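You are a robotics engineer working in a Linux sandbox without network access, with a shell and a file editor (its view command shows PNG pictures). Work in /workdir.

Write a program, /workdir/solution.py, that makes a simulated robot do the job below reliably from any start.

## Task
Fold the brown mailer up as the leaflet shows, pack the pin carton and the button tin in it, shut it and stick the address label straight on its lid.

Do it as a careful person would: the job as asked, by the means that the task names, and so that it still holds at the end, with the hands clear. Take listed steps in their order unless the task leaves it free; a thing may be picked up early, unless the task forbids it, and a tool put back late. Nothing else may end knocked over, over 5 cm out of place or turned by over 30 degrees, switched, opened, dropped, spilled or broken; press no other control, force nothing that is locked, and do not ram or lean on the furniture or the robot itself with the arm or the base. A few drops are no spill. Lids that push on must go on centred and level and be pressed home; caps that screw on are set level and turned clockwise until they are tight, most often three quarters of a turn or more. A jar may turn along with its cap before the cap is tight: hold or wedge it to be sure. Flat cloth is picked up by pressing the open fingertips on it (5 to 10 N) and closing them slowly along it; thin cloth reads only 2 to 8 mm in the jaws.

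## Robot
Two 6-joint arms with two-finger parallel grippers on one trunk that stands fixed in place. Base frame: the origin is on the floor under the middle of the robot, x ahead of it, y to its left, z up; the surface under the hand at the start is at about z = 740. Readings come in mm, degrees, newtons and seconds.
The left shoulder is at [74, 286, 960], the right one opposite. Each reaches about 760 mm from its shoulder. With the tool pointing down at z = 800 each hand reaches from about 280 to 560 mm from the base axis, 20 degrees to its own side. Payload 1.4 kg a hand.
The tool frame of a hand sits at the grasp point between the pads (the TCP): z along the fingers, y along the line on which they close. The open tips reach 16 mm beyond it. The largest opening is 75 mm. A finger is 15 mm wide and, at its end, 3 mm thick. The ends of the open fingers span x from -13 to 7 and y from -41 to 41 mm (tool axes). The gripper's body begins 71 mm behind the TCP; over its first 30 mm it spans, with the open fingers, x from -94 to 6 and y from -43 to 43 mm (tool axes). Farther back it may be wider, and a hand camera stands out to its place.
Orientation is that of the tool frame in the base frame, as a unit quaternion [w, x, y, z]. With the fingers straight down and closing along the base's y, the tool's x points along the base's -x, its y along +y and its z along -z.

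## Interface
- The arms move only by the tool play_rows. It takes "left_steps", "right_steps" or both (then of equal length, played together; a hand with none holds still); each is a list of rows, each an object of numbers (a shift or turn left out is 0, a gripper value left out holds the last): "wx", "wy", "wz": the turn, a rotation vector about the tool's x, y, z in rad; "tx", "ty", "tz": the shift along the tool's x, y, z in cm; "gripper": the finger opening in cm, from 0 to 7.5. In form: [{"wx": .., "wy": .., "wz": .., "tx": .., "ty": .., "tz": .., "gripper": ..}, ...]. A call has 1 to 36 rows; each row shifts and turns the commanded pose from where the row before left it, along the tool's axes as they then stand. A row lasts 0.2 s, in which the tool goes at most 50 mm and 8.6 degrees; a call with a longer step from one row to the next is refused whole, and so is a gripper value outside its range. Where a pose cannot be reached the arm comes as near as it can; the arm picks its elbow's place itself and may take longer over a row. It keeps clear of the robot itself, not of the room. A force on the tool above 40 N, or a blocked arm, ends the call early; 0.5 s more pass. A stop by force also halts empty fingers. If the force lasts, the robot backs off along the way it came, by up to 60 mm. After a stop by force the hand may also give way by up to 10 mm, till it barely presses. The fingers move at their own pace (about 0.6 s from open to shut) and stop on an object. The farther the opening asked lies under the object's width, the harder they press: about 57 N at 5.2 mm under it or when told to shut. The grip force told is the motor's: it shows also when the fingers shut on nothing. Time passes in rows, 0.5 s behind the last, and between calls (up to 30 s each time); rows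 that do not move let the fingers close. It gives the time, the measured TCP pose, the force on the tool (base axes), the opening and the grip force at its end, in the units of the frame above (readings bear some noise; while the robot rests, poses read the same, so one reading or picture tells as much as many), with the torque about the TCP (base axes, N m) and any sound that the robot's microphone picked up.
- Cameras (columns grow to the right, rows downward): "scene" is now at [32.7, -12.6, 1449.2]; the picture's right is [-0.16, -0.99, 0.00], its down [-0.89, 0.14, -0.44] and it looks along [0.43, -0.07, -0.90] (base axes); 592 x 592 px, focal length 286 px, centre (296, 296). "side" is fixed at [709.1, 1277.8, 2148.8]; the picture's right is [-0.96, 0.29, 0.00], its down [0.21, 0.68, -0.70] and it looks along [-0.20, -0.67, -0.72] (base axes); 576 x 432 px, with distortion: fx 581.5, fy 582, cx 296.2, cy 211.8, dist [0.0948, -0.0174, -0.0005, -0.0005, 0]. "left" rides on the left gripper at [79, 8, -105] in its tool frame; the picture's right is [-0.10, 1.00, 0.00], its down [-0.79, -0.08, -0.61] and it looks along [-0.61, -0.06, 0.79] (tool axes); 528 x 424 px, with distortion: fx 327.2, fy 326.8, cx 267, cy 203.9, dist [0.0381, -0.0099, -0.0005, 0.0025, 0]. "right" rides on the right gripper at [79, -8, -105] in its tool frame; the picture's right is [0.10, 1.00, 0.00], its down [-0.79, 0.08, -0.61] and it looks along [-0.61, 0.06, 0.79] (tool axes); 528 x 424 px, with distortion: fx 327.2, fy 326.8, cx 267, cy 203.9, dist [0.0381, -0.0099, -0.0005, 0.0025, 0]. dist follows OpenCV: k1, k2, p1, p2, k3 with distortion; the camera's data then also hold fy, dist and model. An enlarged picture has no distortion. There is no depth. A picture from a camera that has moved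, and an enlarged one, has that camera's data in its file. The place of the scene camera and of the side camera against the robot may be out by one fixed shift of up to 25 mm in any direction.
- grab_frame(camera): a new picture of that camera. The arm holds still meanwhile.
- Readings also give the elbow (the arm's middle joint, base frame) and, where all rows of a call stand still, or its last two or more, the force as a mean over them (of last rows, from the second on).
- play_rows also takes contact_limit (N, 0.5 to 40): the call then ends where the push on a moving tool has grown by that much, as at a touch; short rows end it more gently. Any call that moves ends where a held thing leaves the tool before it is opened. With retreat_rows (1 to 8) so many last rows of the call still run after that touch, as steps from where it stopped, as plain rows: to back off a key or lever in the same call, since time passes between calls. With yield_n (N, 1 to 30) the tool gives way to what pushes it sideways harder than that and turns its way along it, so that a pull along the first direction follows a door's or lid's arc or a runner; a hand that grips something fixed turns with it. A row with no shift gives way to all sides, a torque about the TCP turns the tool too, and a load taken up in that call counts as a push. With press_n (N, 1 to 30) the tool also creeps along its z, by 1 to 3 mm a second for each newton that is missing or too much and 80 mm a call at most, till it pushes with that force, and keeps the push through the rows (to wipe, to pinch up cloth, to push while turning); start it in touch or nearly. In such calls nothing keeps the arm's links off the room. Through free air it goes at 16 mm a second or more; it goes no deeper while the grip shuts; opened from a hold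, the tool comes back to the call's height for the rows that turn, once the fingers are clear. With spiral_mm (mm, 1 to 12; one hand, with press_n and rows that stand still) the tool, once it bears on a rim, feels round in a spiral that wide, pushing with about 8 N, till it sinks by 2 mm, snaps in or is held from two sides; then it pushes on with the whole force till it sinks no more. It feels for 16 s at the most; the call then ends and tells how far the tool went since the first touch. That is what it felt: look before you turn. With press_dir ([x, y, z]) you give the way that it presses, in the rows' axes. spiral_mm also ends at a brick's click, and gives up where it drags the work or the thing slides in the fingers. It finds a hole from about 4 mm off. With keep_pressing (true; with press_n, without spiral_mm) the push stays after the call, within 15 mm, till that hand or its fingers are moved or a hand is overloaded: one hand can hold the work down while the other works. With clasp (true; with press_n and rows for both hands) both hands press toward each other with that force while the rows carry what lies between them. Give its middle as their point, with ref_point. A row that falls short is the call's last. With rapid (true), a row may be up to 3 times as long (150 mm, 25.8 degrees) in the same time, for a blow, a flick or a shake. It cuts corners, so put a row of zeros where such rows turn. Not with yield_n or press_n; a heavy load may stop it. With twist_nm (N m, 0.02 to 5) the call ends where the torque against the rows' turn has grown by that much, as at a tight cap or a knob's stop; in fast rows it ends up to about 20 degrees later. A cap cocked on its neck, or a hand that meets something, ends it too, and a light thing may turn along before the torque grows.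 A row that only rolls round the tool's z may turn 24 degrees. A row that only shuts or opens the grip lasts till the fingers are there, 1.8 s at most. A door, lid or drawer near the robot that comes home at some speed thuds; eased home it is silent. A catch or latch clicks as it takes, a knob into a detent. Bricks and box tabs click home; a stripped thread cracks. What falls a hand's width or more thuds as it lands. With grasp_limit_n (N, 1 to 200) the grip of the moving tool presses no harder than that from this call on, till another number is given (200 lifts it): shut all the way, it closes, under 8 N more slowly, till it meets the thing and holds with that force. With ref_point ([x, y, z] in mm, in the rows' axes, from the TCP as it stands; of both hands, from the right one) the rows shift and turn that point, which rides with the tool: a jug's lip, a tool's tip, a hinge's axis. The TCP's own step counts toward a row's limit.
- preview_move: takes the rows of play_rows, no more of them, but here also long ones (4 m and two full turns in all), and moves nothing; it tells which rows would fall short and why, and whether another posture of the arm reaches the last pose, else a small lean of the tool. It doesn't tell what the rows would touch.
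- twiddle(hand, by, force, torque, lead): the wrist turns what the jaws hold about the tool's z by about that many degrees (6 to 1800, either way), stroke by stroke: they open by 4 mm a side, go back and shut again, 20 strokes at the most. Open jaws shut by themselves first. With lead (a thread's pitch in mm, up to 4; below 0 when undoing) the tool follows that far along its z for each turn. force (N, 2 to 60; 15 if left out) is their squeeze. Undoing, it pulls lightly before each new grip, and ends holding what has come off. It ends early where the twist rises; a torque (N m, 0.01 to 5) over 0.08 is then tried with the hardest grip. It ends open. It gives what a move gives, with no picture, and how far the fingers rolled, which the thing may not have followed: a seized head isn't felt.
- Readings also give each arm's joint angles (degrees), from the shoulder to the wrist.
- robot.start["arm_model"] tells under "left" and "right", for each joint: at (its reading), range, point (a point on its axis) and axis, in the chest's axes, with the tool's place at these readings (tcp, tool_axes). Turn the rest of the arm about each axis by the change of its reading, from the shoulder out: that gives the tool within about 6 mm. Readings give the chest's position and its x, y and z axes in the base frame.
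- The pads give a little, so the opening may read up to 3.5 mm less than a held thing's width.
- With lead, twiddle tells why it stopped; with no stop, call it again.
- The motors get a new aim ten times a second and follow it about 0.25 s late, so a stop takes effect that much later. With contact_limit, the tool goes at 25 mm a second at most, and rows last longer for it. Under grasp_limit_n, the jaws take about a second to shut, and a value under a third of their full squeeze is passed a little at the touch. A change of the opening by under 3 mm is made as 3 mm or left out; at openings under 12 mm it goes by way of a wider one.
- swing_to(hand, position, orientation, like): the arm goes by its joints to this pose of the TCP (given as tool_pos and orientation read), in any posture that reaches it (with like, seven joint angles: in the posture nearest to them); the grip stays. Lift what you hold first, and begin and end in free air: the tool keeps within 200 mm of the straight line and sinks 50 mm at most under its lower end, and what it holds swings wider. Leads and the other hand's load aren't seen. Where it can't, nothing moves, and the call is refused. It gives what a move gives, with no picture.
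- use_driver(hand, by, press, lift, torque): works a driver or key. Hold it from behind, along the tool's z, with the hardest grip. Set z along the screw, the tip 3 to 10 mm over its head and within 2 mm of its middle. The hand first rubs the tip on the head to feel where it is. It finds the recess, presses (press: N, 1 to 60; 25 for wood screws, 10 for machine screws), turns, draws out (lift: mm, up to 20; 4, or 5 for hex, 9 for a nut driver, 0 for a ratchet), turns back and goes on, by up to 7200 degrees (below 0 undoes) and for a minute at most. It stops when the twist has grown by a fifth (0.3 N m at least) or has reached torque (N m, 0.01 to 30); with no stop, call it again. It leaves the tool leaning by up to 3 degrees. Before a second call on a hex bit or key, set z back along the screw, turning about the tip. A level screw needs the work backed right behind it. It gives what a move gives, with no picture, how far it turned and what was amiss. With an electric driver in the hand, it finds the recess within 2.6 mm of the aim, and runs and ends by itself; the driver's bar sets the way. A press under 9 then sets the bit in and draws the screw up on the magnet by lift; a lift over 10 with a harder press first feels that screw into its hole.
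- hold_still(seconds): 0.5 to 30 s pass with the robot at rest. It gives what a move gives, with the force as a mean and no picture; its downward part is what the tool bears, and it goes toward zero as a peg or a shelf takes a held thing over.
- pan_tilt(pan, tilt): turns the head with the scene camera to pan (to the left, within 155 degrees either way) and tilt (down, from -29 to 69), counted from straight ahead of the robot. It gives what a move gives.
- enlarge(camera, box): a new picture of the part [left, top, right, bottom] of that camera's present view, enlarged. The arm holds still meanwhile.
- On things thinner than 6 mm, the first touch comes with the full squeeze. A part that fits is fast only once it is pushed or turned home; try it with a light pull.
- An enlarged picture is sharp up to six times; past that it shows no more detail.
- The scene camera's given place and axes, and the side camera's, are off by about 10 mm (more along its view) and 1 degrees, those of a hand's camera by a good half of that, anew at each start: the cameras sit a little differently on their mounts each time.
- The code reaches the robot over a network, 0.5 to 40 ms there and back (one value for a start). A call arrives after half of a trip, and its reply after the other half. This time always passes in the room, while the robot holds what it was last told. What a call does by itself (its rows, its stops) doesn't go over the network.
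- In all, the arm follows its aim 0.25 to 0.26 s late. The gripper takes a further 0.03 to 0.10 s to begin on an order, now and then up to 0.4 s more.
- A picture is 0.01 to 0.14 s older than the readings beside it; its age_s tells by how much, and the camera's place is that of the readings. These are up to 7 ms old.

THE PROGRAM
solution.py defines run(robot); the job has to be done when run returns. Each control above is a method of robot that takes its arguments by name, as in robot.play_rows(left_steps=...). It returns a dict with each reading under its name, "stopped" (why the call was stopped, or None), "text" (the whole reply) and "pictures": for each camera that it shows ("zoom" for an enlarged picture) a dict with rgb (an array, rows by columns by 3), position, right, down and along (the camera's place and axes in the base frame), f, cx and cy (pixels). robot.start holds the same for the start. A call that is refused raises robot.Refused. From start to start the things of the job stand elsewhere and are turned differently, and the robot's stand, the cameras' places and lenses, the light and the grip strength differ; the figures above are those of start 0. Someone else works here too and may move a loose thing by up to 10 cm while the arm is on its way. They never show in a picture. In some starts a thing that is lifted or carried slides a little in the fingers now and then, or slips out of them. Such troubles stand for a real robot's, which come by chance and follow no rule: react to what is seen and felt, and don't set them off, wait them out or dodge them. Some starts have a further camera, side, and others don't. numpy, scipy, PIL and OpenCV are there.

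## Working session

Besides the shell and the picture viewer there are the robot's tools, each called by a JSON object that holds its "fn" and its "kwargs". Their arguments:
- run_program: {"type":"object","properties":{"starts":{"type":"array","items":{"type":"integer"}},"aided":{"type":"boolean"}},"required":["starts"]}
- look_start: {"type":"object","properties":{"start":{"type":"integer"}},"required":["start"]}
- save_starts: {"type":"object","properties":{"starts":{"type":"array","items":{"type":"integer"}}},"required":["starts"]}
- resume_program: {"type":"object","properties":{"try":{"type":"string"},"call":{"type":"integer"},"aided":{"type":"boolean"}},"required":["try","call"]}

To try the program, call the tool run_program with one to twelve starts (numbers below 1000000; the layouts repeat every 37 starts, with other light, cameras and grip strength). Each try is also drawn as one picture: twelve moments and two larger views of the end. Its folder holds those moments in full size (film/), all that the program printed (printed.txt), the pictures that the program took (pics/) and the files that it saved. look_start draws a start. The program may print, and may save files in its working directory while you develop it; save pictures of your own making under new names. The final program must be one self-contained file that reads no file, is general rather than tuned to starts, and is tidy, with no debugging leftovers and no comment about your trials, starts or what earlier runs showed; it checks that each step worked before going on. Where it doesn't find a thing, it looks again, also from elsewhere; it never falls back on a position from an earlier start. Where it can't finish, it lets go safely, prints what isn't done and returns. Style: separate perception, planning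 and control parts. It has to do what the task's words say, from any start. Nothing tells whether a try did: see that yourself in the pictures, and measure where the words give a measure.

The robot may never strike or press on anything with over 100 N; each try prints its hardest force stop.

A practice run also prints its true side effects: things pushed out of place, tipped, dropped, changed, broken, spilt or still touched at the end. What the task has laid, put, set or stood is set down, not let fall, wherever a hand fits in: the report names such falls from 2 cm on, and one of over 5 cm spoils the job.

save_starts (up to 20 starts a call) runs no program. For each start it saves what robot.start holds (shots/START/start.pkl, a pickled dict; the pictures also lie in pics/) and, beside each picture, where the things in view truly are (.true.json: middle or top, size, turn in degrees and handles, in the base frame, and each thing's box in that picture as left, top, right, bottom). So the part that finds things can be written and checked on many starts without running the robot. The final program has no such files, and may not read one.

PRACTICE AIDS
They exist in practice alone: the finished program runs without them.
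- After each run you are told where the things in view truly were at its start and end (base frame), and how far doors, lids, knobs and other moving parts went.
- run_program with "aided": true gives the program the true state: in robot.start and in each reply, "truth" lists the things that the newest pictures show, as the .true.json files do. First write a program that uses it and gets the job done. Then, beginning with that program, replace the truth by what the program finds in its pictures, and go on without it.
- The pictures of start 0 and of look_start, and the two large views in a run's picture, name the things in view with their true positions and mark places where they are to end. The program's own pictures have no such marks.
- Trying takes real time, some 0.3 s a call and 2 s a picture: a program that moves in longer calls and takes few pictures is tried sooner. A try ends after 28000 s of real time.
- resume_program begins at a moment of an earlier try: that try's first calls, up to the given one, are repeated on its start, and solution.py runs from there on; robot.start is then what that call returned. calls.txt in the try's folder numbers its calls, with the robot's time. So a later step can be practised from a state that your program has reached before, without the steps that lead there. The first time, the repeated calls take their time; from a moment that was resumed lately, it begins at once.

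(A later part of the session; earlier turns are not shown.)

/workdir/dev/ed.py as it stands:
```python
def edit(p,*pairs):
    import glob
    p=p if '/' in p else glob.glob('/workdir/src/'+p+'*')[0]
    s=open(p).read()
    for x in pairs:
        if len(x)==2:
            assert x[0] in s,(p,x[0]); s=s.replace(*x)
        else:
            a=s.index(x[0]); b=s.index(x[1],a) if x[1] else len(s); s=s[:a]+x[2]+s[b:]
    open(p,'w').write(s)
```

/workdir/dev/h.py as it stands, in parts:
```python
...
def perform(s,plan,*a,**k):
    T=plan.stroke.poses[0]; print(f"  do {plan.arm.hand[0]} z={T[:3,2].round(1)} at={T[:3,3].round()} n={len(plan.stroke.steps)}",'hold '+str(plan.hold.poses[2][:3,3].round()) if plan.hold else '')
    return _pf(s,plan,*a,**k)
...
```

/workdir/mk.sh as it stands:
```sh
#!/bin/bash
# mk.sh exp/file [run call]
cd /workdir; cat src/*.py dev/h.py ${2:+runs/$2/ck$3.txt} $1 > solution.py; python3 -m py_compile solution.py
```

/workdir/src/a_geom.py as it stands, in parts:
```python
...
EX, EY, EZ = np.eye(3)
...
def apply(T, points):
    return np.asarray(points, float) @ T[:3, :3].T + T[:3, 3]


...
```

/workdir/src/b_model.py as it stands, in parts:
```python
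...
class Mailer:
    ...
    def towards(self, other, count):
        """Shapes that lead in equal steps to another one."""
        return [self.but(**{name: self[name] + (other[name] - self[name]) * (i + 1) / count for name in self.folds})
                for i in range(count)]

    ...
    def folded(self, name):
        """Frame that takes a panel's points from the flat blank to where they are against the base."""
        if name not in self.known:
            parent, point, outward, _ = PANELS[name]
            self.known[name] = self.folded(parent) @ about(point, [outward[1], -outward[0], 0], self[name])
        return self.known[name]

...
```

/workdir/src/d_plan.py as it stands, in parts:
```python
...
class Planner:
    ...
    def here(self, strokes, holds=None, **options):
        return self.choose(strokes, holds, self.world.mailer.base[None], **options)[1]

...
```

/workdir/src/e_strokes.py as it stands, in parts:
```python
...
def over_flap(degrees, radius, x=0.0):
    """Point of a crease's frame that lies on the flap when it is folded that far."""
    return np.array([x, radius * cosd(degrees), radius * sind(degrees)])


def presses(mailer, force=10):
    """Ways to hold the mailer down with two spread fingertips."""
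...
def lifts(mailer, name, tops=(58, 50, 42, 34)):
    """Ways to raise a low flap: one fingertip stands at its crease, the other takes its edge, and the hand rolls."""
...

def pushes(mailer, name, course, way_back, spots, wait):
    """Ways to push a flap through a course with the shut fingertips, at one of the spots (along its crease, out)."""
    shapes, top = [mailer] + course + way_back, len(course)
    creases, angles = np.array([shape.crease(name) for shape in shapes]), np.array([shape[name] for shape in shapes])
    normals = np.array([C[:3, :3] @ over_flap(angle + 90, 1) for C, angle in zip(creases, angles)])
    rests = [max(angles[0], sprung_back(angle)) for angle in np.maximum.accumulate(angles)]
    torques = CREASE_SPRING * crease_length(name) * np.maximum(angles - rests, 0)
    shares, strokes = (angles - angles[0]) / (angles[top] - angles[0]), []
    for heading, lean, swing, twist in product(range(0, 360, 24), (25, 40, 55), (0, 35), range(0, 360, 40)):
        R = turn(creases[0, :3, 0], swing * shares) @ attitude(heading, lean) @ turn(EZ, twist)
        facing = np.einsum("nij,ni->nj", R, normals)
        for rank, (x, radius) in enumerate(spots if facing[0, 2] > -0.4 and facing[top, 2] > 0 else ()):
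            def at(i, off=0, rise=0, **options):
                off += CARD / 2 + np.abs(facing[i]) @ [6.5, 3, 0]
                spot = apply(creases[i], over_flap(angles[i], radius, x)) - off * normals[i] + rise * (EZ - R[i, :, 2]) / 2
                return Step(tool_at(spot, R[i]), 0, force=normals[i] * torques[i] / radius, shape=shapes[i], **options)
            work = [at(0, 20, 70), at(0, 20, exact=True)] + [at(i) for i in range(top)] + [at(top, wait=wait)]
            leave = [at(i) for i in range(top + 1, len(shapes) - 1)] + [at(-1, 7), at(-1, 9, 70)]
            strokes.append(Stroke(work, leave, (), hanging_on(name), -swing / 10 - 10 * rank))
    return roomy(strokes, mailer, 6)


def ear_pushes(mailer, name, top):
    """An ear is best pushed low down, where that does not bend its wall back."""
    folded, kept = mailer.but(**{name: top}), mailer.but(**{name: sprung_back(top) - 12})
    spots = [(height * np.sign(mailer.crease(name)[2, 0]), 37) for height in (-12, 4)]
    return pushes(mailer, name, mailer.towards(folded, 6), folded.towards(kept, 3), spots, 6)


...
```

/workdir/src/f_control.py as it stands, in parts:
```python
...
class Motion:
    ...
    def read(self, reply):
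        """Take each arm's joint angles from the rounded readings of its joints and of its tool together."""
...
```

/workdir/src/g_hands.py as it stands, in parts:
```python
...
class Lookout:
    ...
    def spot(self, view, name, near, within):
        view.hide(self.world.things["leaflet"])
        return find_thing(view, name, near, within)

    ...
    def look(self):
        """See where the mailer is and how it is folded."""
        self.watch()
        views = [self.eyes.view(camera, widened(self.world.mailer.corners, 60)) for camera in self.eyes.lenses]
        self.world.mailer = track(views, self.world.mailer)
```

{"fn": "resume_program", "kwargs": {"try": "104_start4", "call": 235, "aided": true}}

```text
start 4: the program ran to its end; ended at 648 s after 53 calls; force stops 0; side effects: none; picture: runs/106_start4/film.png
truly, at the start (base frame, mm): brown mailer middle [403.0, -144.0, 741.0], turned 21.0 degrees; pin carton middle [405.0, 366.0, 748.0], turned 141.0 degrees; brown mailer inside top [401.0, -141.0, 743.0], turned 21.0 degrees; button tin middle [256.0, 284.0, 748.0], turned 147.0 degrees; address label middle [305.0, -378.0, 815.0], turned -91.0 degrees; brown mailer left front ear middle [325.0, -261.0, 741.0], turned to -0.0 degrees (shut 90.0, open 0.0); brown mailer left outer wall middle [288.0, -188.0, 741.0], turned to -0.0 degrees (shut 90.0, open 0.0); brown mailer tuck flap middle [317.0, 82.0, 741.0], turned to -0.0 degrees (shut 90.0, open 0.0); brown mailer left wall top middle [258.0, -199.0, 741.0], turned to 0.0 degrees (shut 90.0, open 0.0); brown mailer front wall middle [432.0, -222.0, 741.0], turned to 0.0 degrees (shut 90.0, open 0.0); brown mailer left inner wall middle [228.0, -210.0, 741.0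], turned to 0.0 degrees (shut 90.0, open 0.0); label feeder middle [346.0, -378.0, 777.0], turned -91.0 degrees; brown mailer left back ear middle [268.0, -108.0, 741.0], turned to 0.0 degrees (shut 90.0, open 0.0); brown mailer lid middle [345.0, 10.0, 741.0], turned to -0.0 degrees (shut 90.0, open 0.0); brown mailer back wall middle [373.0, -66.0, 741.0], turned to -0.0 degrees (shut 90.0, open 0.0); brown mailer right lid wing middle [441.0, 47.0, 741.0], turned to 0.0 degrees (shut 90.0, open 0.0)
truly, at the end (base frame, mm): brown mailer middle [463.0, 0.0, 742.0], turned -82.0 degrees; pin carton middle [405.0, 366.0, 748.0], turned 141.0 degrees; brown mailer inside top [467.0, 0.0, 743.0], turned -82.0 degrees; button tin middle [256.0, 284.0, 748.0], turned 147.0 degrees; address label middle [305.0, -378.0, 815.0], turned -91.0 degrees; brown mailer left lid wing middle [495.0, 108.0, 852.0], turned to 0.0 degrees (shut 90.0, open 0.0); brown mailer tuck flap middle [503.0, 5.0, 929.0], turned to -0.0 degrees (shut 90.0, open 0.0); brown mailer right lid wing middle [523.0, -96.0, 852.0], turned to 1.4 degrees (shut 90.0, open 0.0); brown mailer left front ear middle [379.0, 103.0, 765.0], turned to 0.0 degrees (shut 90.0, open 0.0); brown mailer right front ear middle [410.0, -122.0, 765.0], turned to -0.0 degrees (shut 90.0, open 0.0); brown mailer lid middle [509.0, 6.0, 852.0], turned to 1.0 degrees (shut 90.0, open 0.0); brown mailer left inner wall middle [438.0, 185.0, 741.0], turned to 0.1 degrees (shut 90.0, open 0.0); brown mailer left wall top middle [442.0, 153.0, 742.0], turned to -0.1 degrees (shut 90.0, open 0.0); brown mailer left outer wall middle [446.0, 121.0, 742.0], turned to 0.0 degrees (shut 90.0, open 0.0); brown mailer left back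 ear middle [515.0, 116.0, 770.0], turned to -39.2 degrees (shut 90.0, open 0.0); brown mailer front wall middle [394.0, -10.0, 765.0], turned to 56.6 degrees (shut 90.0, open 0.0)
truly, parts that move: brown mailer left front ear turns from 90 (shut) to 0 (open) degrees: -0 at the start, -0 to -0 on the way, 0 at the end; brown mailer left outer wall turns from 90 (shut) to 0 (open) degrees: -0 at the start, -0.1 to 2.3 on the way, 0 at the end; brown mailer tuck flap turns from 90 (shut) to 0 (open) degrees: -0 at the start, -0 to -0 on the way, -0 at the end; brown mailer left wall top turns from 90 (shut) to 0 (open) degrees: 0 at the start, -0.1 to 1.1 on the way, -0.1 at the end; brown mailer front wall turns from 90 (shut) to 0 (open) degrees: 0 at the start, 0 to 98.4 on the way, 56.6 at the end; brown mailer left inner wall turns from 90 (shut) to 0 (open) degrees: 0 at the start, 0 to 1.1 on the way, 0.1 at the end; brown mailer left back ear turns from 90 (shut) to 0 (open) degrees: 0 at the start, -39.2 to 0 on the way, -39.2 at the end; brown mailer lid turns from 90 (shut) to 0 (open) degrees: -0 at the start, -0 to 1 on the way, 1 at the end
  do r z=[ 0.4  0.6 -0.7] at=[  15. -146.   64.] n=19 hold [-196.    0.   18.]
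    237 l tip=[-187.   -7.   12.] e=[-1. -1. -0.] F=[-1. -1.  2.] w=50/0 B=[-1.  7.],0,0 
    238 l tip=[-187.   -8.    5.] e=[-1. -1.  0.] F=[-0. -0.  2.] w=50/0 B=[-1.  7.],0,0 
    239 l tip=[-188.  -11.    1.] e=[15.  9. 10.] F=[-2. -2. 16.] w=50/0 B=[-1.  7.],0,0 
    242 r tip=[  40. -110.   13.] e=[-1. -0. -1.] F=[-1.  0.  2.] w=0/34 B=[-1.  7.],0,0 
    245 r tip=[  40. -105.   18.] e=[-1.  0. -2.] F=[-1.  1. -3.] w=0/33 B=[-1.  7.],0,0 
    247 r tip=[ 40. -95.  33.] e=[-0. -3. -3.] F=[-0. -2. -2.] w=0/34 B=[-1.  7.],0,1 front=48
    249 r tip=[ 40. -88.  41.] e=[ 1. -4. -4.] F=[-4. -1. -3.] w=0/34 B=[-1.  9.],1,2 front=57
    251 r tip=[ 38. -84.  46.] e=[ 2. -4. -2.] F=[-2. -2. -1.] w=0/34 B=[ 0. 15.],2,3 front=61 oL=2
    253 r tip=[ 35. -80.  47.] e=[ 2. -5. -2.] F=[ 5. -6.  2.] w=0/34 B=[ 0. 20.],4,4 front=65
    255 r tip=[ 36. -75.  44.] e=[ 4. -6. -4.] F=[ 2. -3. -4.] w=0/34 B=[ 0. 25.],5,3 front=73
    257 r tip=[ 34. -74.  40.] e=[ 4. -8. -3.] F=[-0. -3. -4.] w=0/34 B=[-0. 32.],7,2 front=79
    259 r tip=[ 32. -73.  35.] e=[ 3. -9.  1.] F=[ 4. -8.  0.] w=0/34 B=[-1. 39.],9,0 front=84
    261 r tip=[ 31. -74.  33.] e=[ 3. -8.  3.] F=[ 4. -8.  3.] w=0/34 B=[-1. 39.],9,0 
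    263 r tip=[ 29. -74.  27.] e=[ 6. -5. 10.] F=[-3. -3. 16.] w=0/35 B=[-1. 39.],9,0 front=85
    266 r tip=[ 31. -68.  17.] e=[14.  8. 18.] F=[ 6. -2. 25.] w=0/34 B=[-1. 39.],9,0 front=98
    268 r tip=[ 33. -73.  28.] e=[ 6. -7. -2.] F=[-4.  4. -2.] w=0/35 B=[-1. 39.],9,0 front=86
    270 r tip=[ 28. -76.  37.] e=[ 1. -4. -4.] F=[-0. -1. -3.] w=0/34 B=[-1. 39.],9,1 front=77
    272 r tip=[ 26. -85.  44.] e=[ 0. -2. -3.] F=[-1.  0.  0.] w=0/35 B=[-1. 39.],9,3 front=66
    274 r tip=[ 27. -96.  49.] e=[ 2. -1. -1.] F=[-2.  0.  1.] w=0/34 B=[-1. 39.],9,0 front=57
    276 r tip=[  24. -112.   47.] e=[0. 0. 1.] F=[1. 0. 1.] w=0/34 B=[-1. 39.],9,0 
    278 r tip=[  -1. -147.   84.] e=[ 1.  2. -1.] F=[-1.  1. -3.] w=0/34 B=[-1. 39.],9,0 
    280 l tip=[-189.   -7.    4.] e=[ 0.  2. -1.] F=[-0. -2.  0.] w=50/0 B=[-1. 39.],9,0 
    281 l tip=[-190.  -11.   14.] e=[-1. -2. -2.] F=[ 1. -0. -2.] w=50/0 B=[-1. 39.],9,0 
    282 l tip=[-218.   -7.   68.] e=[ 1. -2. -2.] F=[ 1.  0. -2.] w=50/0 B=[-1. 39.],9,0 
#288 t=648 [456.  -1. -82.] front=57  
real 81 cpu 3
```

```bash
cd /workdir && for s in 3 6 18 29; do echo == $s; cat runs/104_start$s/printed.txt | cut -c1-170 | grep -v "err \[" | head -32; done
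```

```text
== 3
cal [ 435.9   47.9 -140.7] [ 434.   44. -141.] 120
edge [   1.    0. -302.] leaf [800.5 -76.  846.3]
#93 t=169    
#106 t=204 [ 436.  -13. -125.]   
  do r z=[-0.3  0.  -0.9] at=[ 64. -83.  76.] n=12 
   ! 114 ['stopped in row 9 (right hand): the force on the tool passed its limit at 40 N (the readings are from after the stop); the commanded pose is now the measured on
#122 t=245 [ 453.  -28. -124.] front=23  
  do r z=[ 0. -0. -1.] at=[102.  82.  74.] n=12 
#141 t=295 [ 458.  -29. -124.] back=15  
  do r z=[ 0. -0. -1.] at=[111.  81.  74.] n=12 
   ! 150 ['stopped in row 6 (right hand): the force on the tool passed its limit at 40 N (the readings are from after the stop); the commanded pose is now the measured on
#158 t=340  back=30  
  do r z=[-0.8 -0.2 -0.5] at=[173. 175.  72.] n=19 hold [-195.   -3.   18.]
#174 t=391 [ 431.   -6. -132.] back=52  
  do r z=[-0.9 -0.2 -0.3] at=[180. 154.  94.] n=18 hold [-195.   -3.   18.]
#190 t=441  back=96 beR=-39 beL=-39  
#204 t=484 [467. -19. -97.] back=91  
  do r z=[ 0.   0.7 -0.7] at=[  40. -155.   50.] n=20 hold [-184.    0.   18.]
#221 t=531 [496. -24. -89.] front=54  
  do r z=[ 0.   0.8 -0.5] at=[  40. -152.   68.] n=17 hold [-184.    0.   18.]
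#238 t=578 [514. -26. -84.] front=60  
  do l z=[ 0.   0.8 -0.5] at=[ -40. -149.   72.] n=17 hold [184.  -1.  18.]
#255 t=626 [529. -23. -88.] front=64  
  do l z=[ 0.   0.8 -0.5] at=[ -40. -146.   74.] n=17 hold [184.  -1.  18.]
#271 t=673 [534. -22. -89.] front=94 feR=-38 feL=-38  
#285 t=712 [442. -27. -98.]   
#298 t=744 [433. -22. -99.]   
  do r z=[-0.8 -0.2 -0.6] at=[142. 107.  98.] n=13 hold [-184.   -1.   18.]
#315 t=789  back=81 beR=80  
  do r z=[-0.4 -0.1 -0.9] at=[123. -92. 117.] n=13 hold [-184.   -1.   18.]
#329 t=827 [445. -24. -96.]   
  do r z=[-0.6 -0.1 -0.8] at=[160. -69. 109.] n=13 hold [-180.    0.   18.]
== 6
cal [ 394.5  159.7 -146.1] [ 400.  158. -146.] 116
edge [   1.    -0.1 -119. ] leaf [636.5 324.  846.3]
#83 t=145    
#97 t=185 [ 368.   50. -112.]   
#110 t=216 [ 350.   27. -101.]   
  do r z=[-0.3  0.  -0.9] at=[ 64. -83.  76.] n=12 
#129 t=267 [ 353.   28. -101.] front=22  
  do r z=[ 0. -0. -1.] at=[102.  82.  74.] n=12 
#145 t=315 [ 360.   27. -101.]   
  do r z=[ 0. -0. -1.] at=[102.  82.  74.] n=12 
#162 t=363  back=12  
  do l z=[ 0. -0. -1.] at=[-109.   81.   74.] n=12 
   ! 172 ['stopped in row 2 (left hand): the held thing left the tool; the commanded pose is now the measured one']
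#181 t=416  back=32  
#194 t=449 [369.  23. -84.]   
#207 t=480 [372.  21. -82.]   
  do l z=[ 1.   0.  -0.3] at=[-183.  157.   61.] n=19 hold [195.  -3.  18.]
#222 t=529 [352.  19. -77.] back=65  
  do l z=[ 0.8 -0.2 -0.5] at=[-173.  137.  125.] n=17 hold [195.  -3.  18.]
#239 t=584  back=96 beR=-40 beL=-39  
#253 t=631 [438.  18. -94.] back=91  
  do r z=[ 0.4  0.6 -0.7] at=[  15. -149.   49.] n=20 hold [-195.   -3.   18.]
#270 t=680 [499.  18. -77.] front=29  
  do r z=[ 0.   0.8 -0.5] at=[  40. -163.   46.] n=19 hold [-184.    0.   18.]
#286 t=729 [535.  25. -67.] front=40  
  do r z=[-0.2  0.8 -0.5] at=[ -24. -158.   56.] n=18 hold [-196.    1.   18.]
#303 t=779 [549.  30. -63.] front=63  
  do r z=[ 0.   0.7 -0.7] at=[ -40. -139.   85.] n=17 hold [-196.    1.   18.]
#320 t=828  front=50  
what + " did not work")
<run_path>.Trouble: folding the front wall did not work

== 18
cal [305.9   8.1  33.7] [303.   5.  34.] 115
edge [   1.   -0. -146.] leaf [640.5 268.  846.3]
#82 t=141    
#97 t=187 [341. -51. -62.]   
#111 t=224 [335. -26. -96.]   
  do r z=[-0.3  0.  -0.9] at=[ 64. -83.  76.] n=12 
   ! 116 ["right hand out of reach, approached as far as the arm can: row 8 (row 8: the arm would meet the robot's body; short by 4.0 mm and 1.0 degrees)"]
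   ! 118 ['stopped in row 2 (right hand): the arm was blocked (hand on something outside); the commanded pose is now the measured one']
#126 t=245    
  do r z=[-0.3  0.  -0.9] at=[ 64. -83.  76.] n=12 
   ! 130 ["right hand out of reach, approached as far as the arm can: row 8 (row 8: the arm would meet the robot's body; short by 4.0 mm and 1.0 degrees)"]
#138 t=263    
  do r z=[-0.3  0.  -0.9] at=[ 64. -83.  76.] n=12 
   ! 146 ['stopped in row 8 (right hand): the force on the tool passed its limit at 42 N (the readings are from after the stop); the commanded pose is now the measured on
#154 t=296    
  do r z=[-0.3  0.  -0.9] at=[ 64. -83.  76.] n=12 
   ! 161 ["right hand out of reach, approached as far as the arm can: row 8 (row 8: the arm would meet the robot's body; short by 4.0 mm and 1.0 degrees)"]
   ! 163 ['stopped in row 1 (right hand): the arm was blocked (hand on something outside); the commanded pose is now the measured one']
#171 t=319    
  do r z=[-0.3  0.  -0.9] at=[ 64. -83.  76.] n=12 
   ! 177 ['stopped in row 8 (right hand): the force on the tool passed its limit at 41 N (the readings are from after the stop); the commanded pose is now the measured on
#185 t=351    
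  do r z=[-0.3  0.  -0.9] at=[ 64. -83.  76.] n=12 
   ! 192 ["right hand out of reach, approached as far as the arm can: row 8 (row 8: the arm would meet the robot's body; short by 4.0 mm and 1.0 degrees)"]
#200 t=372    
what + " did not work")
<run_path>.Trouble: lifting the front wall did not work

real 367 cpu 20
== 29
cal [496.4 116.8  -8.3] [491. 113.  -9.] 119
edge [   1.    0. -257.] leaf [744.5 276.  846.3]
#81 t=148    
#95 t=188 [441.  97. -52.]   
  do l z=[ 0.3  0.  -0.9] at=[-64. -83.  76.] n=12 
   ! 106 ['stopped in row 10 (left hand): the held thing left the tool; the commanded pose is now the measured one']
#116 t=247  front=27  
  do l z=[ 0. -0. -1.] at=[-102.   82.   74.] n=12 
#133 t=294  back=33  
  do l z=[ 0.8 -0.2 -0.5] at=[-173.  173.   76.] n=19 hold [195.  -3.  18.]
   ! 141 ['stopped in row 36 (left hand): the force on the tool passed its limit at 54 N (the readings are from after the stop); the commanded pose is now the measured on
#150 t=338 [406.  72. -38.] back=79 beR=-9 beL=-9  
#164 t=384 [465.  81. -74.] back=74  
  do l z=[ 0.8  0.  -0.5] at=[-175.  108.  135.] n=16 hold [184.  -1.  18.]
#180 t=431  back=98 beR=-43 beL=-43  
  do l z=[ 0.2  0.7 -0.7] at=[ -53. -153.   55.] n=19 hold [184.  -1.  18.]
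#195 t=477 [510.  86. -87.] front=37  
  do l z=[ 0.   0.8 -0.5] at=[  40. -160.   54.] n=19 hold [196.  -0.  18.]
#211 t=525 [520.  87. -90.] front=89 feR=-19 feL=-19  
#224 t=564 [514. 131. -97.]   
#239 t=612 [ 578.  -41. -119.] back=90  
#253 t=657 [ 541.  125. -116.] back=87  
#267 t=697 [ 461.  170. -136.]   
#280 t=730 [ 453.  177. -138.]   
  do r z=[-0.5 -0.4 -0.8] at=[124. 120.  88.] n=13 hold [-121.   -4.   18.]
#297 t=774  beR=77  
  do r z=[-0.4 -0.1 -0.9] at=[137. -87.  97.] n=13 hold [-121.   -4.   18.]
#314 t=816 [ 467.  169. -132.] feR=3  
  do r z=[-0.4 -0.1 -0.9] at=[149. -73.  98.] n=13 hold [-192.    0.   18.]
#330 t=858 [ 483.  161. -127.]   
  do r z=[-0.4 -0.1 -0.9] at=[149. -73.  98.] n=13 hold [-192.    0.   18.]
#347 t=902 [ 500.  153. -122.]   
```

```bash
cd /workdir && cat > exp/w1.py <<'E'
def main(j,spy):
    global VERBOSE,PICS
    VERBOSE=True
    for k in range(2): j.hands.perform(j.planner.here(lifts(j.mailer,'back'))); j.lookout.look()
E
./mk.sh exp/w1.py 104_start6 129
```

```text
(no output)
```

{"fn": "resume_program", "kwargs": {"try": "104_start6", "call": 129, "aided": true}}

```text
start 6: the program ran to its end; ended at 382 s after 40 calls; force stops 0; side effects: none; picture: runs/107_start6/film.png
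truly, at the start (base frame, mm): brown mailer middle [400.0, 158.0, 741.0], turned -146.0 degrees; pin carton middle [483.0, 404.0, 748.0], turned 177.0 degrees; brown mailer inside top [402.0, 155.0, 743.0], turned -146.0 degrees; button tin middle [242.0, 442.0, 748.0], turned -14.0 degrees; address label middle [463.0, -311.0, 815.0], turned -57.0 degrees; brown mailer right inner wall middle [244.0, 55.0, 741.0], turned to 0.0 degrees (shut 90.0, open 0.0); brown mailer right wall top middle [271.0, 72.0, 741.0], turned to 0.0 degrees (shut 90.0, open 0.0); brown mailer right back ear middle [350.0, 27.0, 741.0], turned to 0.0 degrees (shut 90.0, open 0.0); brown mailer right outer wall middle [298.0, 90.0, 741.0], turned to -0.0 degrees (shut 90.0, open 0.0); brown mailer right lid wing middle [405.0, -37.0, 741.0], turned to 0.0 degrees (shut 90.0, open 0.0); brown mailer right front ear middle [260.0, 163.0, 741.0], turned to -0.0 degrees (shut 90.0, open 0.0); brown mailer back wall middle [446.0, 89.0, 741.0], turned to -0.0 degrees (shut 90.0, open 0.0); brown mailer lid middle [491.0, 21.0, 741.0], turned to -0.0 degrees (shut 90.0, open 0.0); brown mailer front wall middle [354.0, 227.0, 741.0], turned to 0.0 degrees (shut 90.0, open 0.0); brown mailer left front ear middle [449.0, 289.0, 741.0], turned to -0.0 degrees (shut 90.0, open 0.0); brown mailer tuck flap middle [534.0, -44.0, 741.0], turned to -0.0 degrees (shut 90.0, open 0.0)
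truly, at the end (base frame, mm): brown mailer middle [358.0, 27.0, 742.0], turned -99.0 degrees; pin carton middle [483.0, 404.0, 748.0], turned 177.0 degrees; brown mailer inside top [362.0, 27.0, 743.0], turned -99.0 degrees; button tin middle [242.0, 442.0, 748.0], turned -14.0 degrees; address label middle [463.0, -311.0, 815.0], turned -57.0 degrees; brown mailer left front ear middle [298.0, 152.0, 752.0], turned to 0.0 degrees (shut 90.0, open 0.0); brown mailer right lid wing middle [487.0, -99.0, 800.0], turned to 1.0 degrees (shut 90.0, open 0.0); brown mailer right inner wall middle [327.0, -157.0, 742.0], turned to 0.0 degrees (shut 90.0, open 0.0); brown mailer right wall top middle [332.0, -126.0, 742.0], turned to 0.6 degrees (shut 90.0, open 0.0); brown mailer right front ear middle [261.0, -72.0, 752.0], turned to 0.1 degrees (shut 90.0, open 0.0); brown mailer right outer wall middle [338.0, -94.0, 742.0], turned to -0.0 degrees (shut 90.0, open 0.0); brown mailer right back ear middle [416.0, -98.0, 756.0], turned to -1.0 degrees (shut 90.0, open 0.0); brown mailer left wall top middle [383.0, 180.0, 742.0], turned to -0.0 degrees (shut 90.0, open 0.0); brown mailer left inner wall middle [389.0, 211.0, 742.0], turned to -0.0 degrees (shut 90.0, open 0.0); brown mailer left outer wall middle [378.0, 148.0, 742.0], turned to 0.1 degrees (shut 90.0, open 0.0); brown mailer left back ear middle [453.0, 127.0, 756.0], turned to 0.0 degrees (shut 90.0, open 0.0)
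truly, parts that move: brown mailer right inner wall turns from 90 (shut) to 0 (open) degrees: 0 at the start, 0 to 0 on the way, 0 at the end; brown mailer right wall top turns from 90 (shut) to 0 (open) degrees: 0 at the start, 0 to 0.6 on the way, 0.6 at the end; brown mailer right back ear turns from 90 (shut) to 0 (open) degrees: 0 at the start, -1 to 7.7 on the way, -1 at the end; brown mailer right outer wall turns from 90 (shut) to 0 (open) degrees: -0 at the start, -0.4 to 1.2 on the way, -0 at the end; brown mailer right lid wing turns from 90 (shut) to 0 (open) degrees: 0 at the start, 0 to 1.1 on the way, 1 at the end; brown mailer right front ear turns from 90 (shut) to 0 (open) degrees: -0 at the start, -0 to 0.1 on the way, 0.1 at the end; brown mailer back wall turns from 90 (shut) to 0 (open) degrees: -0 at the start, -1.1 to 74 on the way, 32.6 at the end; brown mailer lid turns from 90 (shut) to 0 (open) degrees: -0 at the start, -1.8 to -0 on the way, -1.8 at the end
  do r z=[ 0. -0. -1.] at=[102.  82.  74.] n=12 
    131 r tip=[101.  74.   4.] e=[-0. -0. -0.] F=[1. 1. 2.] w=67/0 B=[1. 6.],0,0 
    132 r tip=[102.  74.  -1.] e=[ 0. -1. -0.] F=[ 3. -4.  4.] w=67/0 B=[1. 6.],0,0 
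    133 r tip=[103.  71.  -6.] e=[12.  3. 14.] F=[-1.  1. 28.] w=67/0 B=[1. 6.],0,0 
    134 r tip=[103.  71.  -6.] e=[12.  4. 15.] F=[-0.  0. 28.] w=64/10 B=[0. 7.],0,0 
    135 r tip=[105.  62.   6.] e=[-5. 40. 24.] F=[-1.  5. 28.] w=60/9 B=[0. 7.],0,0 beR=8 back=33
    136 r tip=[104.  58.  13.] e=[-5. 34. 35.] F=[-1.  0. 26.] w=47/0 B=[1. 5.],0,0 back=11
    138 r tip=[100.  52.  20.] e=[ 1. 11. 28.] F=[-0. -1. 17.] w=45/0 B=[1. 6.],0,0 
    139 r tip=[101.  60.  11.] e=[-5. 18. 13.] F=[0. 2. 8.] w=45/0 B=[0. 9.],1,0 back=12
    140 r tip=[101.  74.  21.] e=[-3.  8.  6.] F=[ 2. -0.  2.] w=73/0 B=[-1.  9.],0,0 
    141 r tip=[103.  73.  42.] e=[-0. -0. -3.] F=[-0.  0. -4.] w=73/0 B=[-1.  8.],0,0 
    142 r tip=[102.  80.  74.] e=[-1. -0. -1.] F=[ 4. -5.  1.] w=73/0 B=[-1.  8.],0,0 
#148 t=324  back=12  
  do r z=[ 0. -0. -1.] at=[109.  81.  74.] n=12 
    152 r tip=[109.  74.   4.] e=[-0.  0. -0.] F=[-2.  0.  1.] w=65/0 B=[1. 6.],0,0 
    153 r tip=[110.  73.   0.] e=[ 1. -1.  1.] F=[-1. -1.  2.] w=65/0 B=[1. 6.],0,1 
    154 r tip=[111.  70.  -5.] e=[12.  3. 14.] F=[-0.  4. 27.] w=65/0 B=[1. 6.],0,0 back=10
    155 r tip=[109.  69.  -5.] e=[12.  4. 15.] F=[ 1.  1. 27.] w=62/9 B=[1. 7.],0,0 
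    156 r tip=[112.  67.   7.] e=[-5. 44. 25.] F=[-1.  7. 19.] w=50/14 B=[1. 2.],1,1 beR=2 back=41
    157 r tip=[111.  63.  12.] e=[-6. 39. 34.] F=[-1.  6. 22.] w=50/6 B=[2. 1.],1,0 back=57
    159 r tip=[108.  60.  20.] e=[-0. 19. 33.] F=[ 0.  3. 18.] w=50/6 B=[2. 0.],1,0 back=74
    160 r tip=[109.  71.   9.] e=[-3. 18. 11.] F=[1. 0. 9.] w=50/7 B=[2. 1.],1,1 back=38
    161 r tip=[112.  74.  15.] e=[2. 1. 4.] F=[ 3. -3.  3.] w=72/0 B=[1. 2.],1,0 back=33
    162 r tip=[112.  75.  38.] e=[ 1. -1. -2.] F=[-2.  1. -3.] w=72/0 B=[1. 3.],2,0 
    163 r tip=[111.  80.  75.] e=[0. 0. 0.] F=[ 4. -5.  0.] w=72/0 B=[1. 3.],2,0 
#169 t=382  back=33  
real 125 cpu 2
```

```bash
cd /workdir && cat > exp/w1.py <<'E'
def main(j,spy):
    global VERBOSE,PICS
    VERBOSE=True; PICS=('right','scene')
    S=ear_pushes(j.mailer,'front_earR',145)
    H=[h for h in presses(j.mailer,24) if abs(h.footing[:,0].mean())<130]
    j.hands.perform(j.planner.here(S,H)); j.lookout.look()
E
./mk.sh exp/w1.py 104_start29 297
```

```text
(no output)
```

{"fn": "resume_program", "kwargs": {"try": "104_start29", "call": 297, "aided": true}}

```text
start 29: the program ran to its end; ended at 836 s after 54 calls; force stops 1, the hardest at 54 N; side effects: none; picture: runs/108_start29/film.png
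truly, at the start (base frame, mm): brown mailer middle [491.0, 113.0, 741.0], turned -9.0 degrees; pin carton middle [379.0, 414.0, 748.0], turned 117.0 degrees; brown mailer inside top [492.0, 117.0, 743.0], turned -9.0 degrees; button tin middle [517.0, 455.0, 748.0], turned -38.0 degrees; address label middle [316.0, -139.0, 815.0], turned -105.0 degrees; brown mailer left front ear middle [367.0, 50.0, 741.0], turned to -0.0 degrees (shut 90.0, open 0.0); brown mailer left inner wall middle [307.0, 141.0, 741.0], turned to 0.0 degrees (shut 90.0, open 0.0); brown mailer left wall top middle [338.0, 137.0, 741.0], turned to 0.0 degrees (shut 90.0, open 0.0); label feeder middle [355.0, -150.0, 777.0], turned -105.0 degrees; brown mailer left outer wall middle [370.0, 132.0, 741.0], turned to -0.0 degrees (shut 90.0, open 0.0); brown mailer front wall middle [479.0, 32.0, 741.0], turned to 0.0 degrees (shut 90.0, open 0.0); brown mailer left back ear middle [391.0, 211.0, 741.0], turned to 0.0 degrees (shut 90.0, open 0.0); brown mailer left lid wing middle [414.0, 292.0, 741.0], turned to 0.0 degrees (shut 90.0, open 0.0); brown mailer back wall middle [504.0, 196.0, 741.0], turned to -0.0 degrees (shut 90.0, open 0.0); brown mailer lid middle [516.0, 276.0, 741.0], turned to -0.0 degrees (shut 90.0, open 0.0); brown mailer tuck flap middle [528.0, 353.0, 741.0], turned to -0.0 degrees (shut 90.0, open 0.0)
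truly, at the end (base frame, mm): brown mailer middle [454.0, 171.0, 742.0], turned -137.0 degrees; pin carton middle [379.0, 414.0, 748.0], turned 117.0 degrees; brown mailer inside top [457.0, 168.0, 743.0], turned -137.0 degrees; button tin middle [517.0, 455.0, 748.0], turned -38.0 degrees; address label middle [316.0, -139.0, 815.0], turned -105.0 degrees; brown mailer right lid wing middle [420.0, 57.0, 852.0], turned to 0.8 degrees (shut 90.0, open 0.0); brown mailer tuck flap middle [499.0, 123.0, 929.0], turned to 0.0 degrees (shut 90.0, open 0.0); brown mailer front wall middle [417.0, 211.0, 770.0], turned to 89.3 degrees (shut 90.0, open 0.0); brown mailer left front ear middle [494.0, 293.0, 769.0], turned to -18.7 degrees (shut 90.0, open 0.0); brown mailer lid middle [496.0, 127.0, 852.0], turned to -0.0 degrees (shut 90.0, open 0.0); brown mailer left lid wing middle [571.0, 198.0, 852.0], turned to 1.3 degrees (shut 90.0, open 0.0); label feeder middle [355.0, -150.0, 777.0], turned -105.0 degrees; brown mailer right back ear middle [407.0, 83.0, 770.0], turned to 77.0 degrees (shut 90.0, open 0.0); brown mailer right inner wall middle [318.0, 44.0, 743.0], turned to 1.0 degrees (shut 90.0, open 0.0); brown mailer right front ear middle [335.0, 133.0, 769.0], turned to 2.3 degrees (shut 90.0, open 0.0); brown mailer right wall top middle [341.0, 66.0, 742.0], turned to 1.2 degrees (shut 90.0, open 0.0)
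truly, parts that move: brown mailer left front ear turns from 90 (shut) to 0 (open) degrees: -0 at the start, -41.5 to 0.1 on the way, -18.7 at the end; brown mailer left inner wall turns from 90 (shut) to 0 (open) degrees: 0 at the start, -0.2 to 0.2 on the way, 0.2 at the end; brown mailer left wall top turns from 90 (shut) to 0 (open) degrees: 0 at the start, -0.2 to 0.4 on the way, -0.2 at the end; brown mailer left outer wall turns from 90 (shut) to 0 (open) degrees: -0 at the start, -0 to 1.3 on the way, 0 at the end; brown mailer front wall turns from 90 (shut) to 0 (open) degrees: 0 at the start, 0 to 152.3 on the way, 89.3 at the end; brown mailer left back ear turns from 90 (shut) to 0 (open) degrees: 0 at the start, -78.8 to 3.9 on the way, -43 at the end; brown mailer left lid wing turns from 90 (shut) to 0 (open) degrees: 0 at the start, 0 to 1.5 on the way, 1.3 at the end; brown mailer back wall turns from 90 (shut) to 0 (open) degrees: -0 at the start, -0 to 162.9 on the way, 86.5 at the end
  do r z=[-0.4 -0.1 -0.9] at=[137. -87.  97.] n=13 hold [-121.   -4.   18.]
    299 l tip=[-130.    2.   13.] e=[-2. -2.  1.] F=[ 3. -4.  2.] w=70/0 B=[ 6. -1.],-1,0 
    300 l tip=[-130.    3.    6.] e=[-1. -1.  1.] F=[ 2. -2.  4.] w=70/0 B=[ 6. -1.],-1,0 
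    301 l tip=[-126.   -5.   -4.] e=[-33.  42.  26.] F=[ 1.  0. 25.] w=70/0 B=[ 6. -1.],-1,0 
    306 r tip=[114. -90.  14.] e=[ 2. -0. -2.] F=[ 6.  1. -0.] w=0/39 B=[ 6. -1.],-1,0 
    310 r tip=[122. -72.  13.] e=[ 4. -1. -4.] F=[-6. -4. -1.] w=0/39 B=[ 6. -1.],-1,0 feR=-8
    313 r tip=[125. -53.  14.] e=[ 2. -2. -3.] F=[-6. -4. -2.] w=0/39 B=[ 6. -1.],-1,0 feR=11
    316 r tip=[123. -40.  13.] e=[ 5. -6. -4.] F=[-5. -5. -1.] w=0/39 B=[ 6. -1.],-1,0 feR=16
    319 r tip=[119. -35.  16.] e=[ 13. -13.  -2.] F=[10. -3.  3.] w=0/39 B=[ 6. -1.],-1,1 feR=20 oR=-4 tR=2
    322 r tip=[111. -38.  16.] e=[ 23. -18.  -3.] F=[13. -4.  4.] w=0/38 B=[5. 2.],0,1 oR=-5
    325 r tip=[ 93. -45.  16.] e=[ 23. -20.  -4.] F=[14. -5.  3.] w=0/39 B=[5. 3.],1,1 feR=19 front=110
    328 r tip=[ 72. -50.  17.] e=[ 16. -15.  -2.] F=[13. -1.  4.] w=0/39 B=[4. 4.],1,1 feR=13 oR=-4 front=112
    331 r tip=[ 70. -50.  19.] e=[ -0. -21.  -0.] F=[-8. -9. -1.] w=0/39 B=[4. 6.],2,1 
    334 r tip=[ 79. -47.  22.] e=[-10. -20.   4.] F=[-8. -7. -1.] w=0/38 B=[4. 6.],2,0 feR=9 oR=-2
    337 r tip=[103. -45.  19.] e=[-9. -8.  1.] F=[-6. -2. -2.] w=0/39 B=[4. 7.],2,0 feR=6
    340 r tip=[130. -34.  80.] e=[ 2.  1. -4.] F=[-2. -1. -3.] w=0/39 B=[4. 7.],2,0 feR=2
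    343 l tip=[-131.    6.    8.] e=[-4.  3.  3.] F=[ 2. -1.  0.] w=70/0 B=[4. 7.],2,0 
    344 l tip=[-127.    2.   14.] e=[-0. -1. -2.] F=[ 1. -0. -3.] w=70/0 B=[4. 7.],2,0 
    345 l tip=[-124.  -26.   68.] e=[-0.  1. -2.] F=[-4.  3. -2.] w=70/0 B=[4. 7.],2,0 
#351 t=836 [ 459.  174. -136.] feR=2  
real 86 cpu 3
```

```bash
cd /workdir && cp -r src old/src_c10 && python3 - <<'E'
exec(open('dev/ed.py').read())
edit('e',('''def pushes(mailer, name, course, way_back, spots, wait):
    """Ways to push a flap through a course with the shut fingertips, at one of the spots (along its crease, out)."""
''','''def pushes(mailer, name, course, way_back, spots, wait, arch=0):
    """Ways to push a flap through a course with the shut fingertips, at one of the spots (along its crease, out).

    Midway the fingertips rise by arch.
    """
'''),
('''                spot = apply(creases[i], over_flap(angles[i], radius, x)) - off * normals[i] + rise * (EZ - R[i, :, 2]) / 2
''','''                spot = apply(creases[i], over_flap(angles[i], radius, x)) - off * normals[i] + rise * (EZ - R[i, :, 2]) / 2
                spot[2] += np.interp(angles[i], [0, 30, 60, 130], [0, 0.7, 1, 0]) * arch * (0 < i < top)
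'''),
("mailer.towards(folded, 6), folded.towards(kept, 3), spots, 6)","mailer.towards(folded, 8), folded.towards(kept, 3), spots, 6, 10)"))
E
./mk.sh exp/w1.py 104_start29 297
```

```text
(no output)
```

{"fn": "resume_program", "kwargs": {"try": "104_start29", "call": 297, "aided": true}}

```text
start 29: the program ran to its end; ended at 838 s after 60 calls; force stops 0; side effects: none; picture: runs/109_start29/film.png
truly, at the start (base frame, mm): brown mailer middle [491.0, 113.0, 741.0], turned -9.0 degrees; pin carton middle [379.0, 414.0, 748.0], turned 117.0 degrees; brown mailer inside top [492.0, 117.0, 743.0], turned -9.0 degrees; button tin middle [517.0, 455.0, 748.0], turned -38.0 degrees; address label middle [316.0, -139.0, 815.0], turned -105.0 degrees; brown mailer left front ear middle [367.0, 50.0, 741.0], turned to -0.0 degrees (shut 90.0, open 0.0); brown mailer left inner wall middle [307.0, 141.0, 741.0], turned to 0.0 degrees (shut 90.0, open 0.0); brown mailer left wall top middle [338.0, 137.0, 741.0], turned to 0.0 degrees (shut 90.0, open 0.0); label feeder middle [355.0, -150.0, 777.0], turned -105.0 degrees; brown mailer left outer wall middle [370.0, 132.0, 741.0], turned to -0.0 degrees (shut 90.0, open 0.0); brown mailer front wall middle [479.0, 32.0, 741.0], turned to 0.0 degrees (shut 90.0, open 0.0); brown mailer left back ear middle [391.0, 211.0, 741.0], turned to 0.0 degrees (shut 90.0, open 0.0); brown mailer left lid wing middle [414.0, 292.0, 741.0], turned to 0.0 degrees (shut 90.0, open 0.0); brown mailer back wall middle [504.0, 196.0, 741.0], turned to -0.0 degrees (shut 90.0, open 0.0); brown mailer lid middle [516.0, 276.0, 741.0], turned to -0.0 degrees (shut 90.0, open 0.0); brown mailer tuck flap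 middle [528.0, 353.0, 741.0], turned to -0.0 degrees (shut 90.0, open 0.0)
truly, at the end (base frame, mm): brown mailer middle [455.0, 173.0, 742.0], turned -137.0 degrees; pin carton middle [379.0, 414.0, 748.0], turned 117.0 degrees; brown mailer inside top [457.0, 170.0, 743.0], turned -137.0 degrees; button tin middle [517.0, 455.0, 748.0], turned -38.0 degrees; address label middle [316.0, -139.0, 815.0], turned -105.0 degrees; brown mailer right lid wing middle [420.0, 58.0, 852.0], turned to 0.8 degrees (shut 90.0, open 0.0); brown mailer tuck flap middle [499.0, 125.0, 929.0], turned to 0.0 degrees (shut 90.0, open 0.0); brown mailer front wall middle [418.0, 213.0, 770.0], turned to 89.3 degrees (shut 90.0, open 0.0); brown mailer left front ear middle [495.0, 294.0, 769.0], turned to -18.7 degrees (shut 90.0, open 0.0); brown mailer lid middle [496.0, 128.0, 852.0], turned to -0.0 degrees (shut 90.0, open 0.0); brown mailer left lid wing middle [571.0, 198.0, 852.0], turned to 1.3 degrees (shut 90.0, open 0.0); label feeder middle [355.0, -150.0, 777.0], turned -105.0 degrees; brown mailer right back ear middle [407.0, 84.0, 770.0], turned to 77.0 degrees (shut 90.0, open 0.0); brown mailer right inner wall middle [317.0, 46.0, 743.0], turned to 1.3 degrees (shut 90.0, open 0.0); brown mailer right front ear middle [337.0, 133.0, 769.0], turned to 9.1 degrees (shut 90.0, open 0.0); brown mailer right wall top middle [341.0, 68.0, 742.0], turned to 1.2 degrees (shut 90.0, open 0.0)
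truly, parts that move: brown mailer left front ear turns from 90 (shut) to 0 (open) degrees: -0 at the start, -18.7 to -0 on the way, -18.7 at the end; brown mailer left inner wall turns from 90 (shut) to 0 (open) degrees: 0 at the start, 0 to 0.2 on the way, 0.2 at the end; brown mailer left wall top turns from 90 (shut) to 0 (open) degrees: 0 at the start, -0.2 to 0 on the way, -0.2 at the end; brown mailer left outer wall turns from 90 (shut) to 0 (open) degrees: -0 at the start, -0 to 2.6 on the way, 0 at the end; brown mailer front wall turns from 90 (shut) to 0 (open) degrees: 0 at the start, 0 to 110.3 on the way, 89.3 at the end; brown mailer left back ear turns from 90 (shut) to 0 (open) degrees: 0 at the start, -43 to 0 on the way, -43 at the end; brown mailer left lid wing turns from 90 (shut) to 0 (open) degrees: 0 at the start, 0 to 1.4 on the way, 1.3 at the end; brown mailer back wall turns from 90 (shut) to 0 (open) degrees: -0 at the start, -0 to 86.5 on the way, 86.5 at the end
  do r z=[-0.4 -0.1 -0.9] at=[137. -87.  97.] n=15 hold [-121.   -4.   18.]
    299 l tip=[-130.    3.   12.] e=[-2. -1. -0.] F=[ 3. -4.  2.] w=70/0 B=[ 6. -1.],-1,0 
    300 l tip=[-129.    3.    6.] e=[-1. -0.  1.] F=[ 1. -2.  4.] w=70/0 B=[5. 0.],-1,0 
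    301 l tip=[-126.   -4.   -4.] e=[-34.  43.  27.] F=[ 1.  0. 24.] w=70/0 B=[5. 0.],-1,0 
    306 r tip=[115. -89.  13.] e=[ 2.  1. -3.] F=[ 2.  2. -1.] w=0/39 B=[5. 0.],-1,0 
    310 r tip=[122. -72.  14.] e=[ 3. -1. -3.] F=[-6. -4. -2.] w=0/39 B=[5. 0.],-1,0 feR=-8
    313 r tip=[126. -58.  14.] e=[ 3. -1. -3.] F=[-6. -4. -2.] w=0/40 B=[5. 0.],-1,0 feR=6
    316 r tip=[125. -45.  19.] e=[ 3. -2. -3.] F=[-6. -3. -2.] w=0/39 B=[5. 0.],-1,0 feR=15
    319 r tip=[123. -36.  22.] e=[ 7. -4. -4.] F=[ 1. -2. -3.] w=0/40 B=[5. 0.],-1,1 feR=21 oR=-2
    322 r tip=[120. -29.  25.] e=[13. -6. -3.] F=[11. -1.  2.] w=0/39 B=[5. 0.],-1,3 oL=3 feR=30 oR=-6
    325 r tip=[121. -26.  22.] e=[27. -9. -3.] F=[15. -1.  6.] w=0/39 B=[5. 0.],-1,2 feR=32 oR=-9 tR=4 iR=3
    328 r tip=[123. -28.  22.] e=[ 43. -10.  -2.] F=[19. -2. 15.] w=0/38 B=[4. 1.],-1,2 tR=6
    331 r tip=[104. -39.  17.] e=[ 36. -14.  -4.] F=[17. -3.  6.] w=0/39 B=[3. 2.],0,2 feR=26
    334 r tip=[ 82. -48.  16.] e=[ 24. -14.  -3.] F=[12. -2.  4.] w=0/39 B=[2. 4.],0,1 feR=18 oR=-5 tR=3 front=110
    337 r tip=[ 83. -47.  16.] e=[ 10. -20.  -3.] F=[-5. -7. -1.] w=0/39 B=[2. 6.],1,1 
    340 r tip=[ 89. -46.  19.] e=[ -2. -19.   1.] F=[-7. -5. -2.] w=0/38 B=[1. 7.],2,1 front=109
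    343 r tip=[112. -42.  17.] e=[-2. -5. -1.] F=[-7. -2. -2.] w=0/39 B=[2. 8.],2,0 feR=16 oR=-2
    346 r tip=[132. -34.  81.] e=[ 1.  1. -3.] F=[-1. -0. -3.] w=0/39 B=[2. 8.],2,0 feR=9
    349 l tip=[-127.    5.    7.] e=[-2.  1.  2.] F=[ 2. -2.  0.] w=70/0 B=[2. 6.],2,0 
    350 l tip=[-125.    4.   14.] e=[ 0.  0. -2.] F=[-0.  1. -3.] w=70/0 B=[2. 6.],2,0 
    351 l tip=[-121.  -25.   67.] e=[ 0.  0. -2.] F=[-3.  3. -2.] w=70/0 B=[2. 6.],2,0 
#357 t=838 [ 460.  176. -136.] feR=9  
real 97 cpu 3
```

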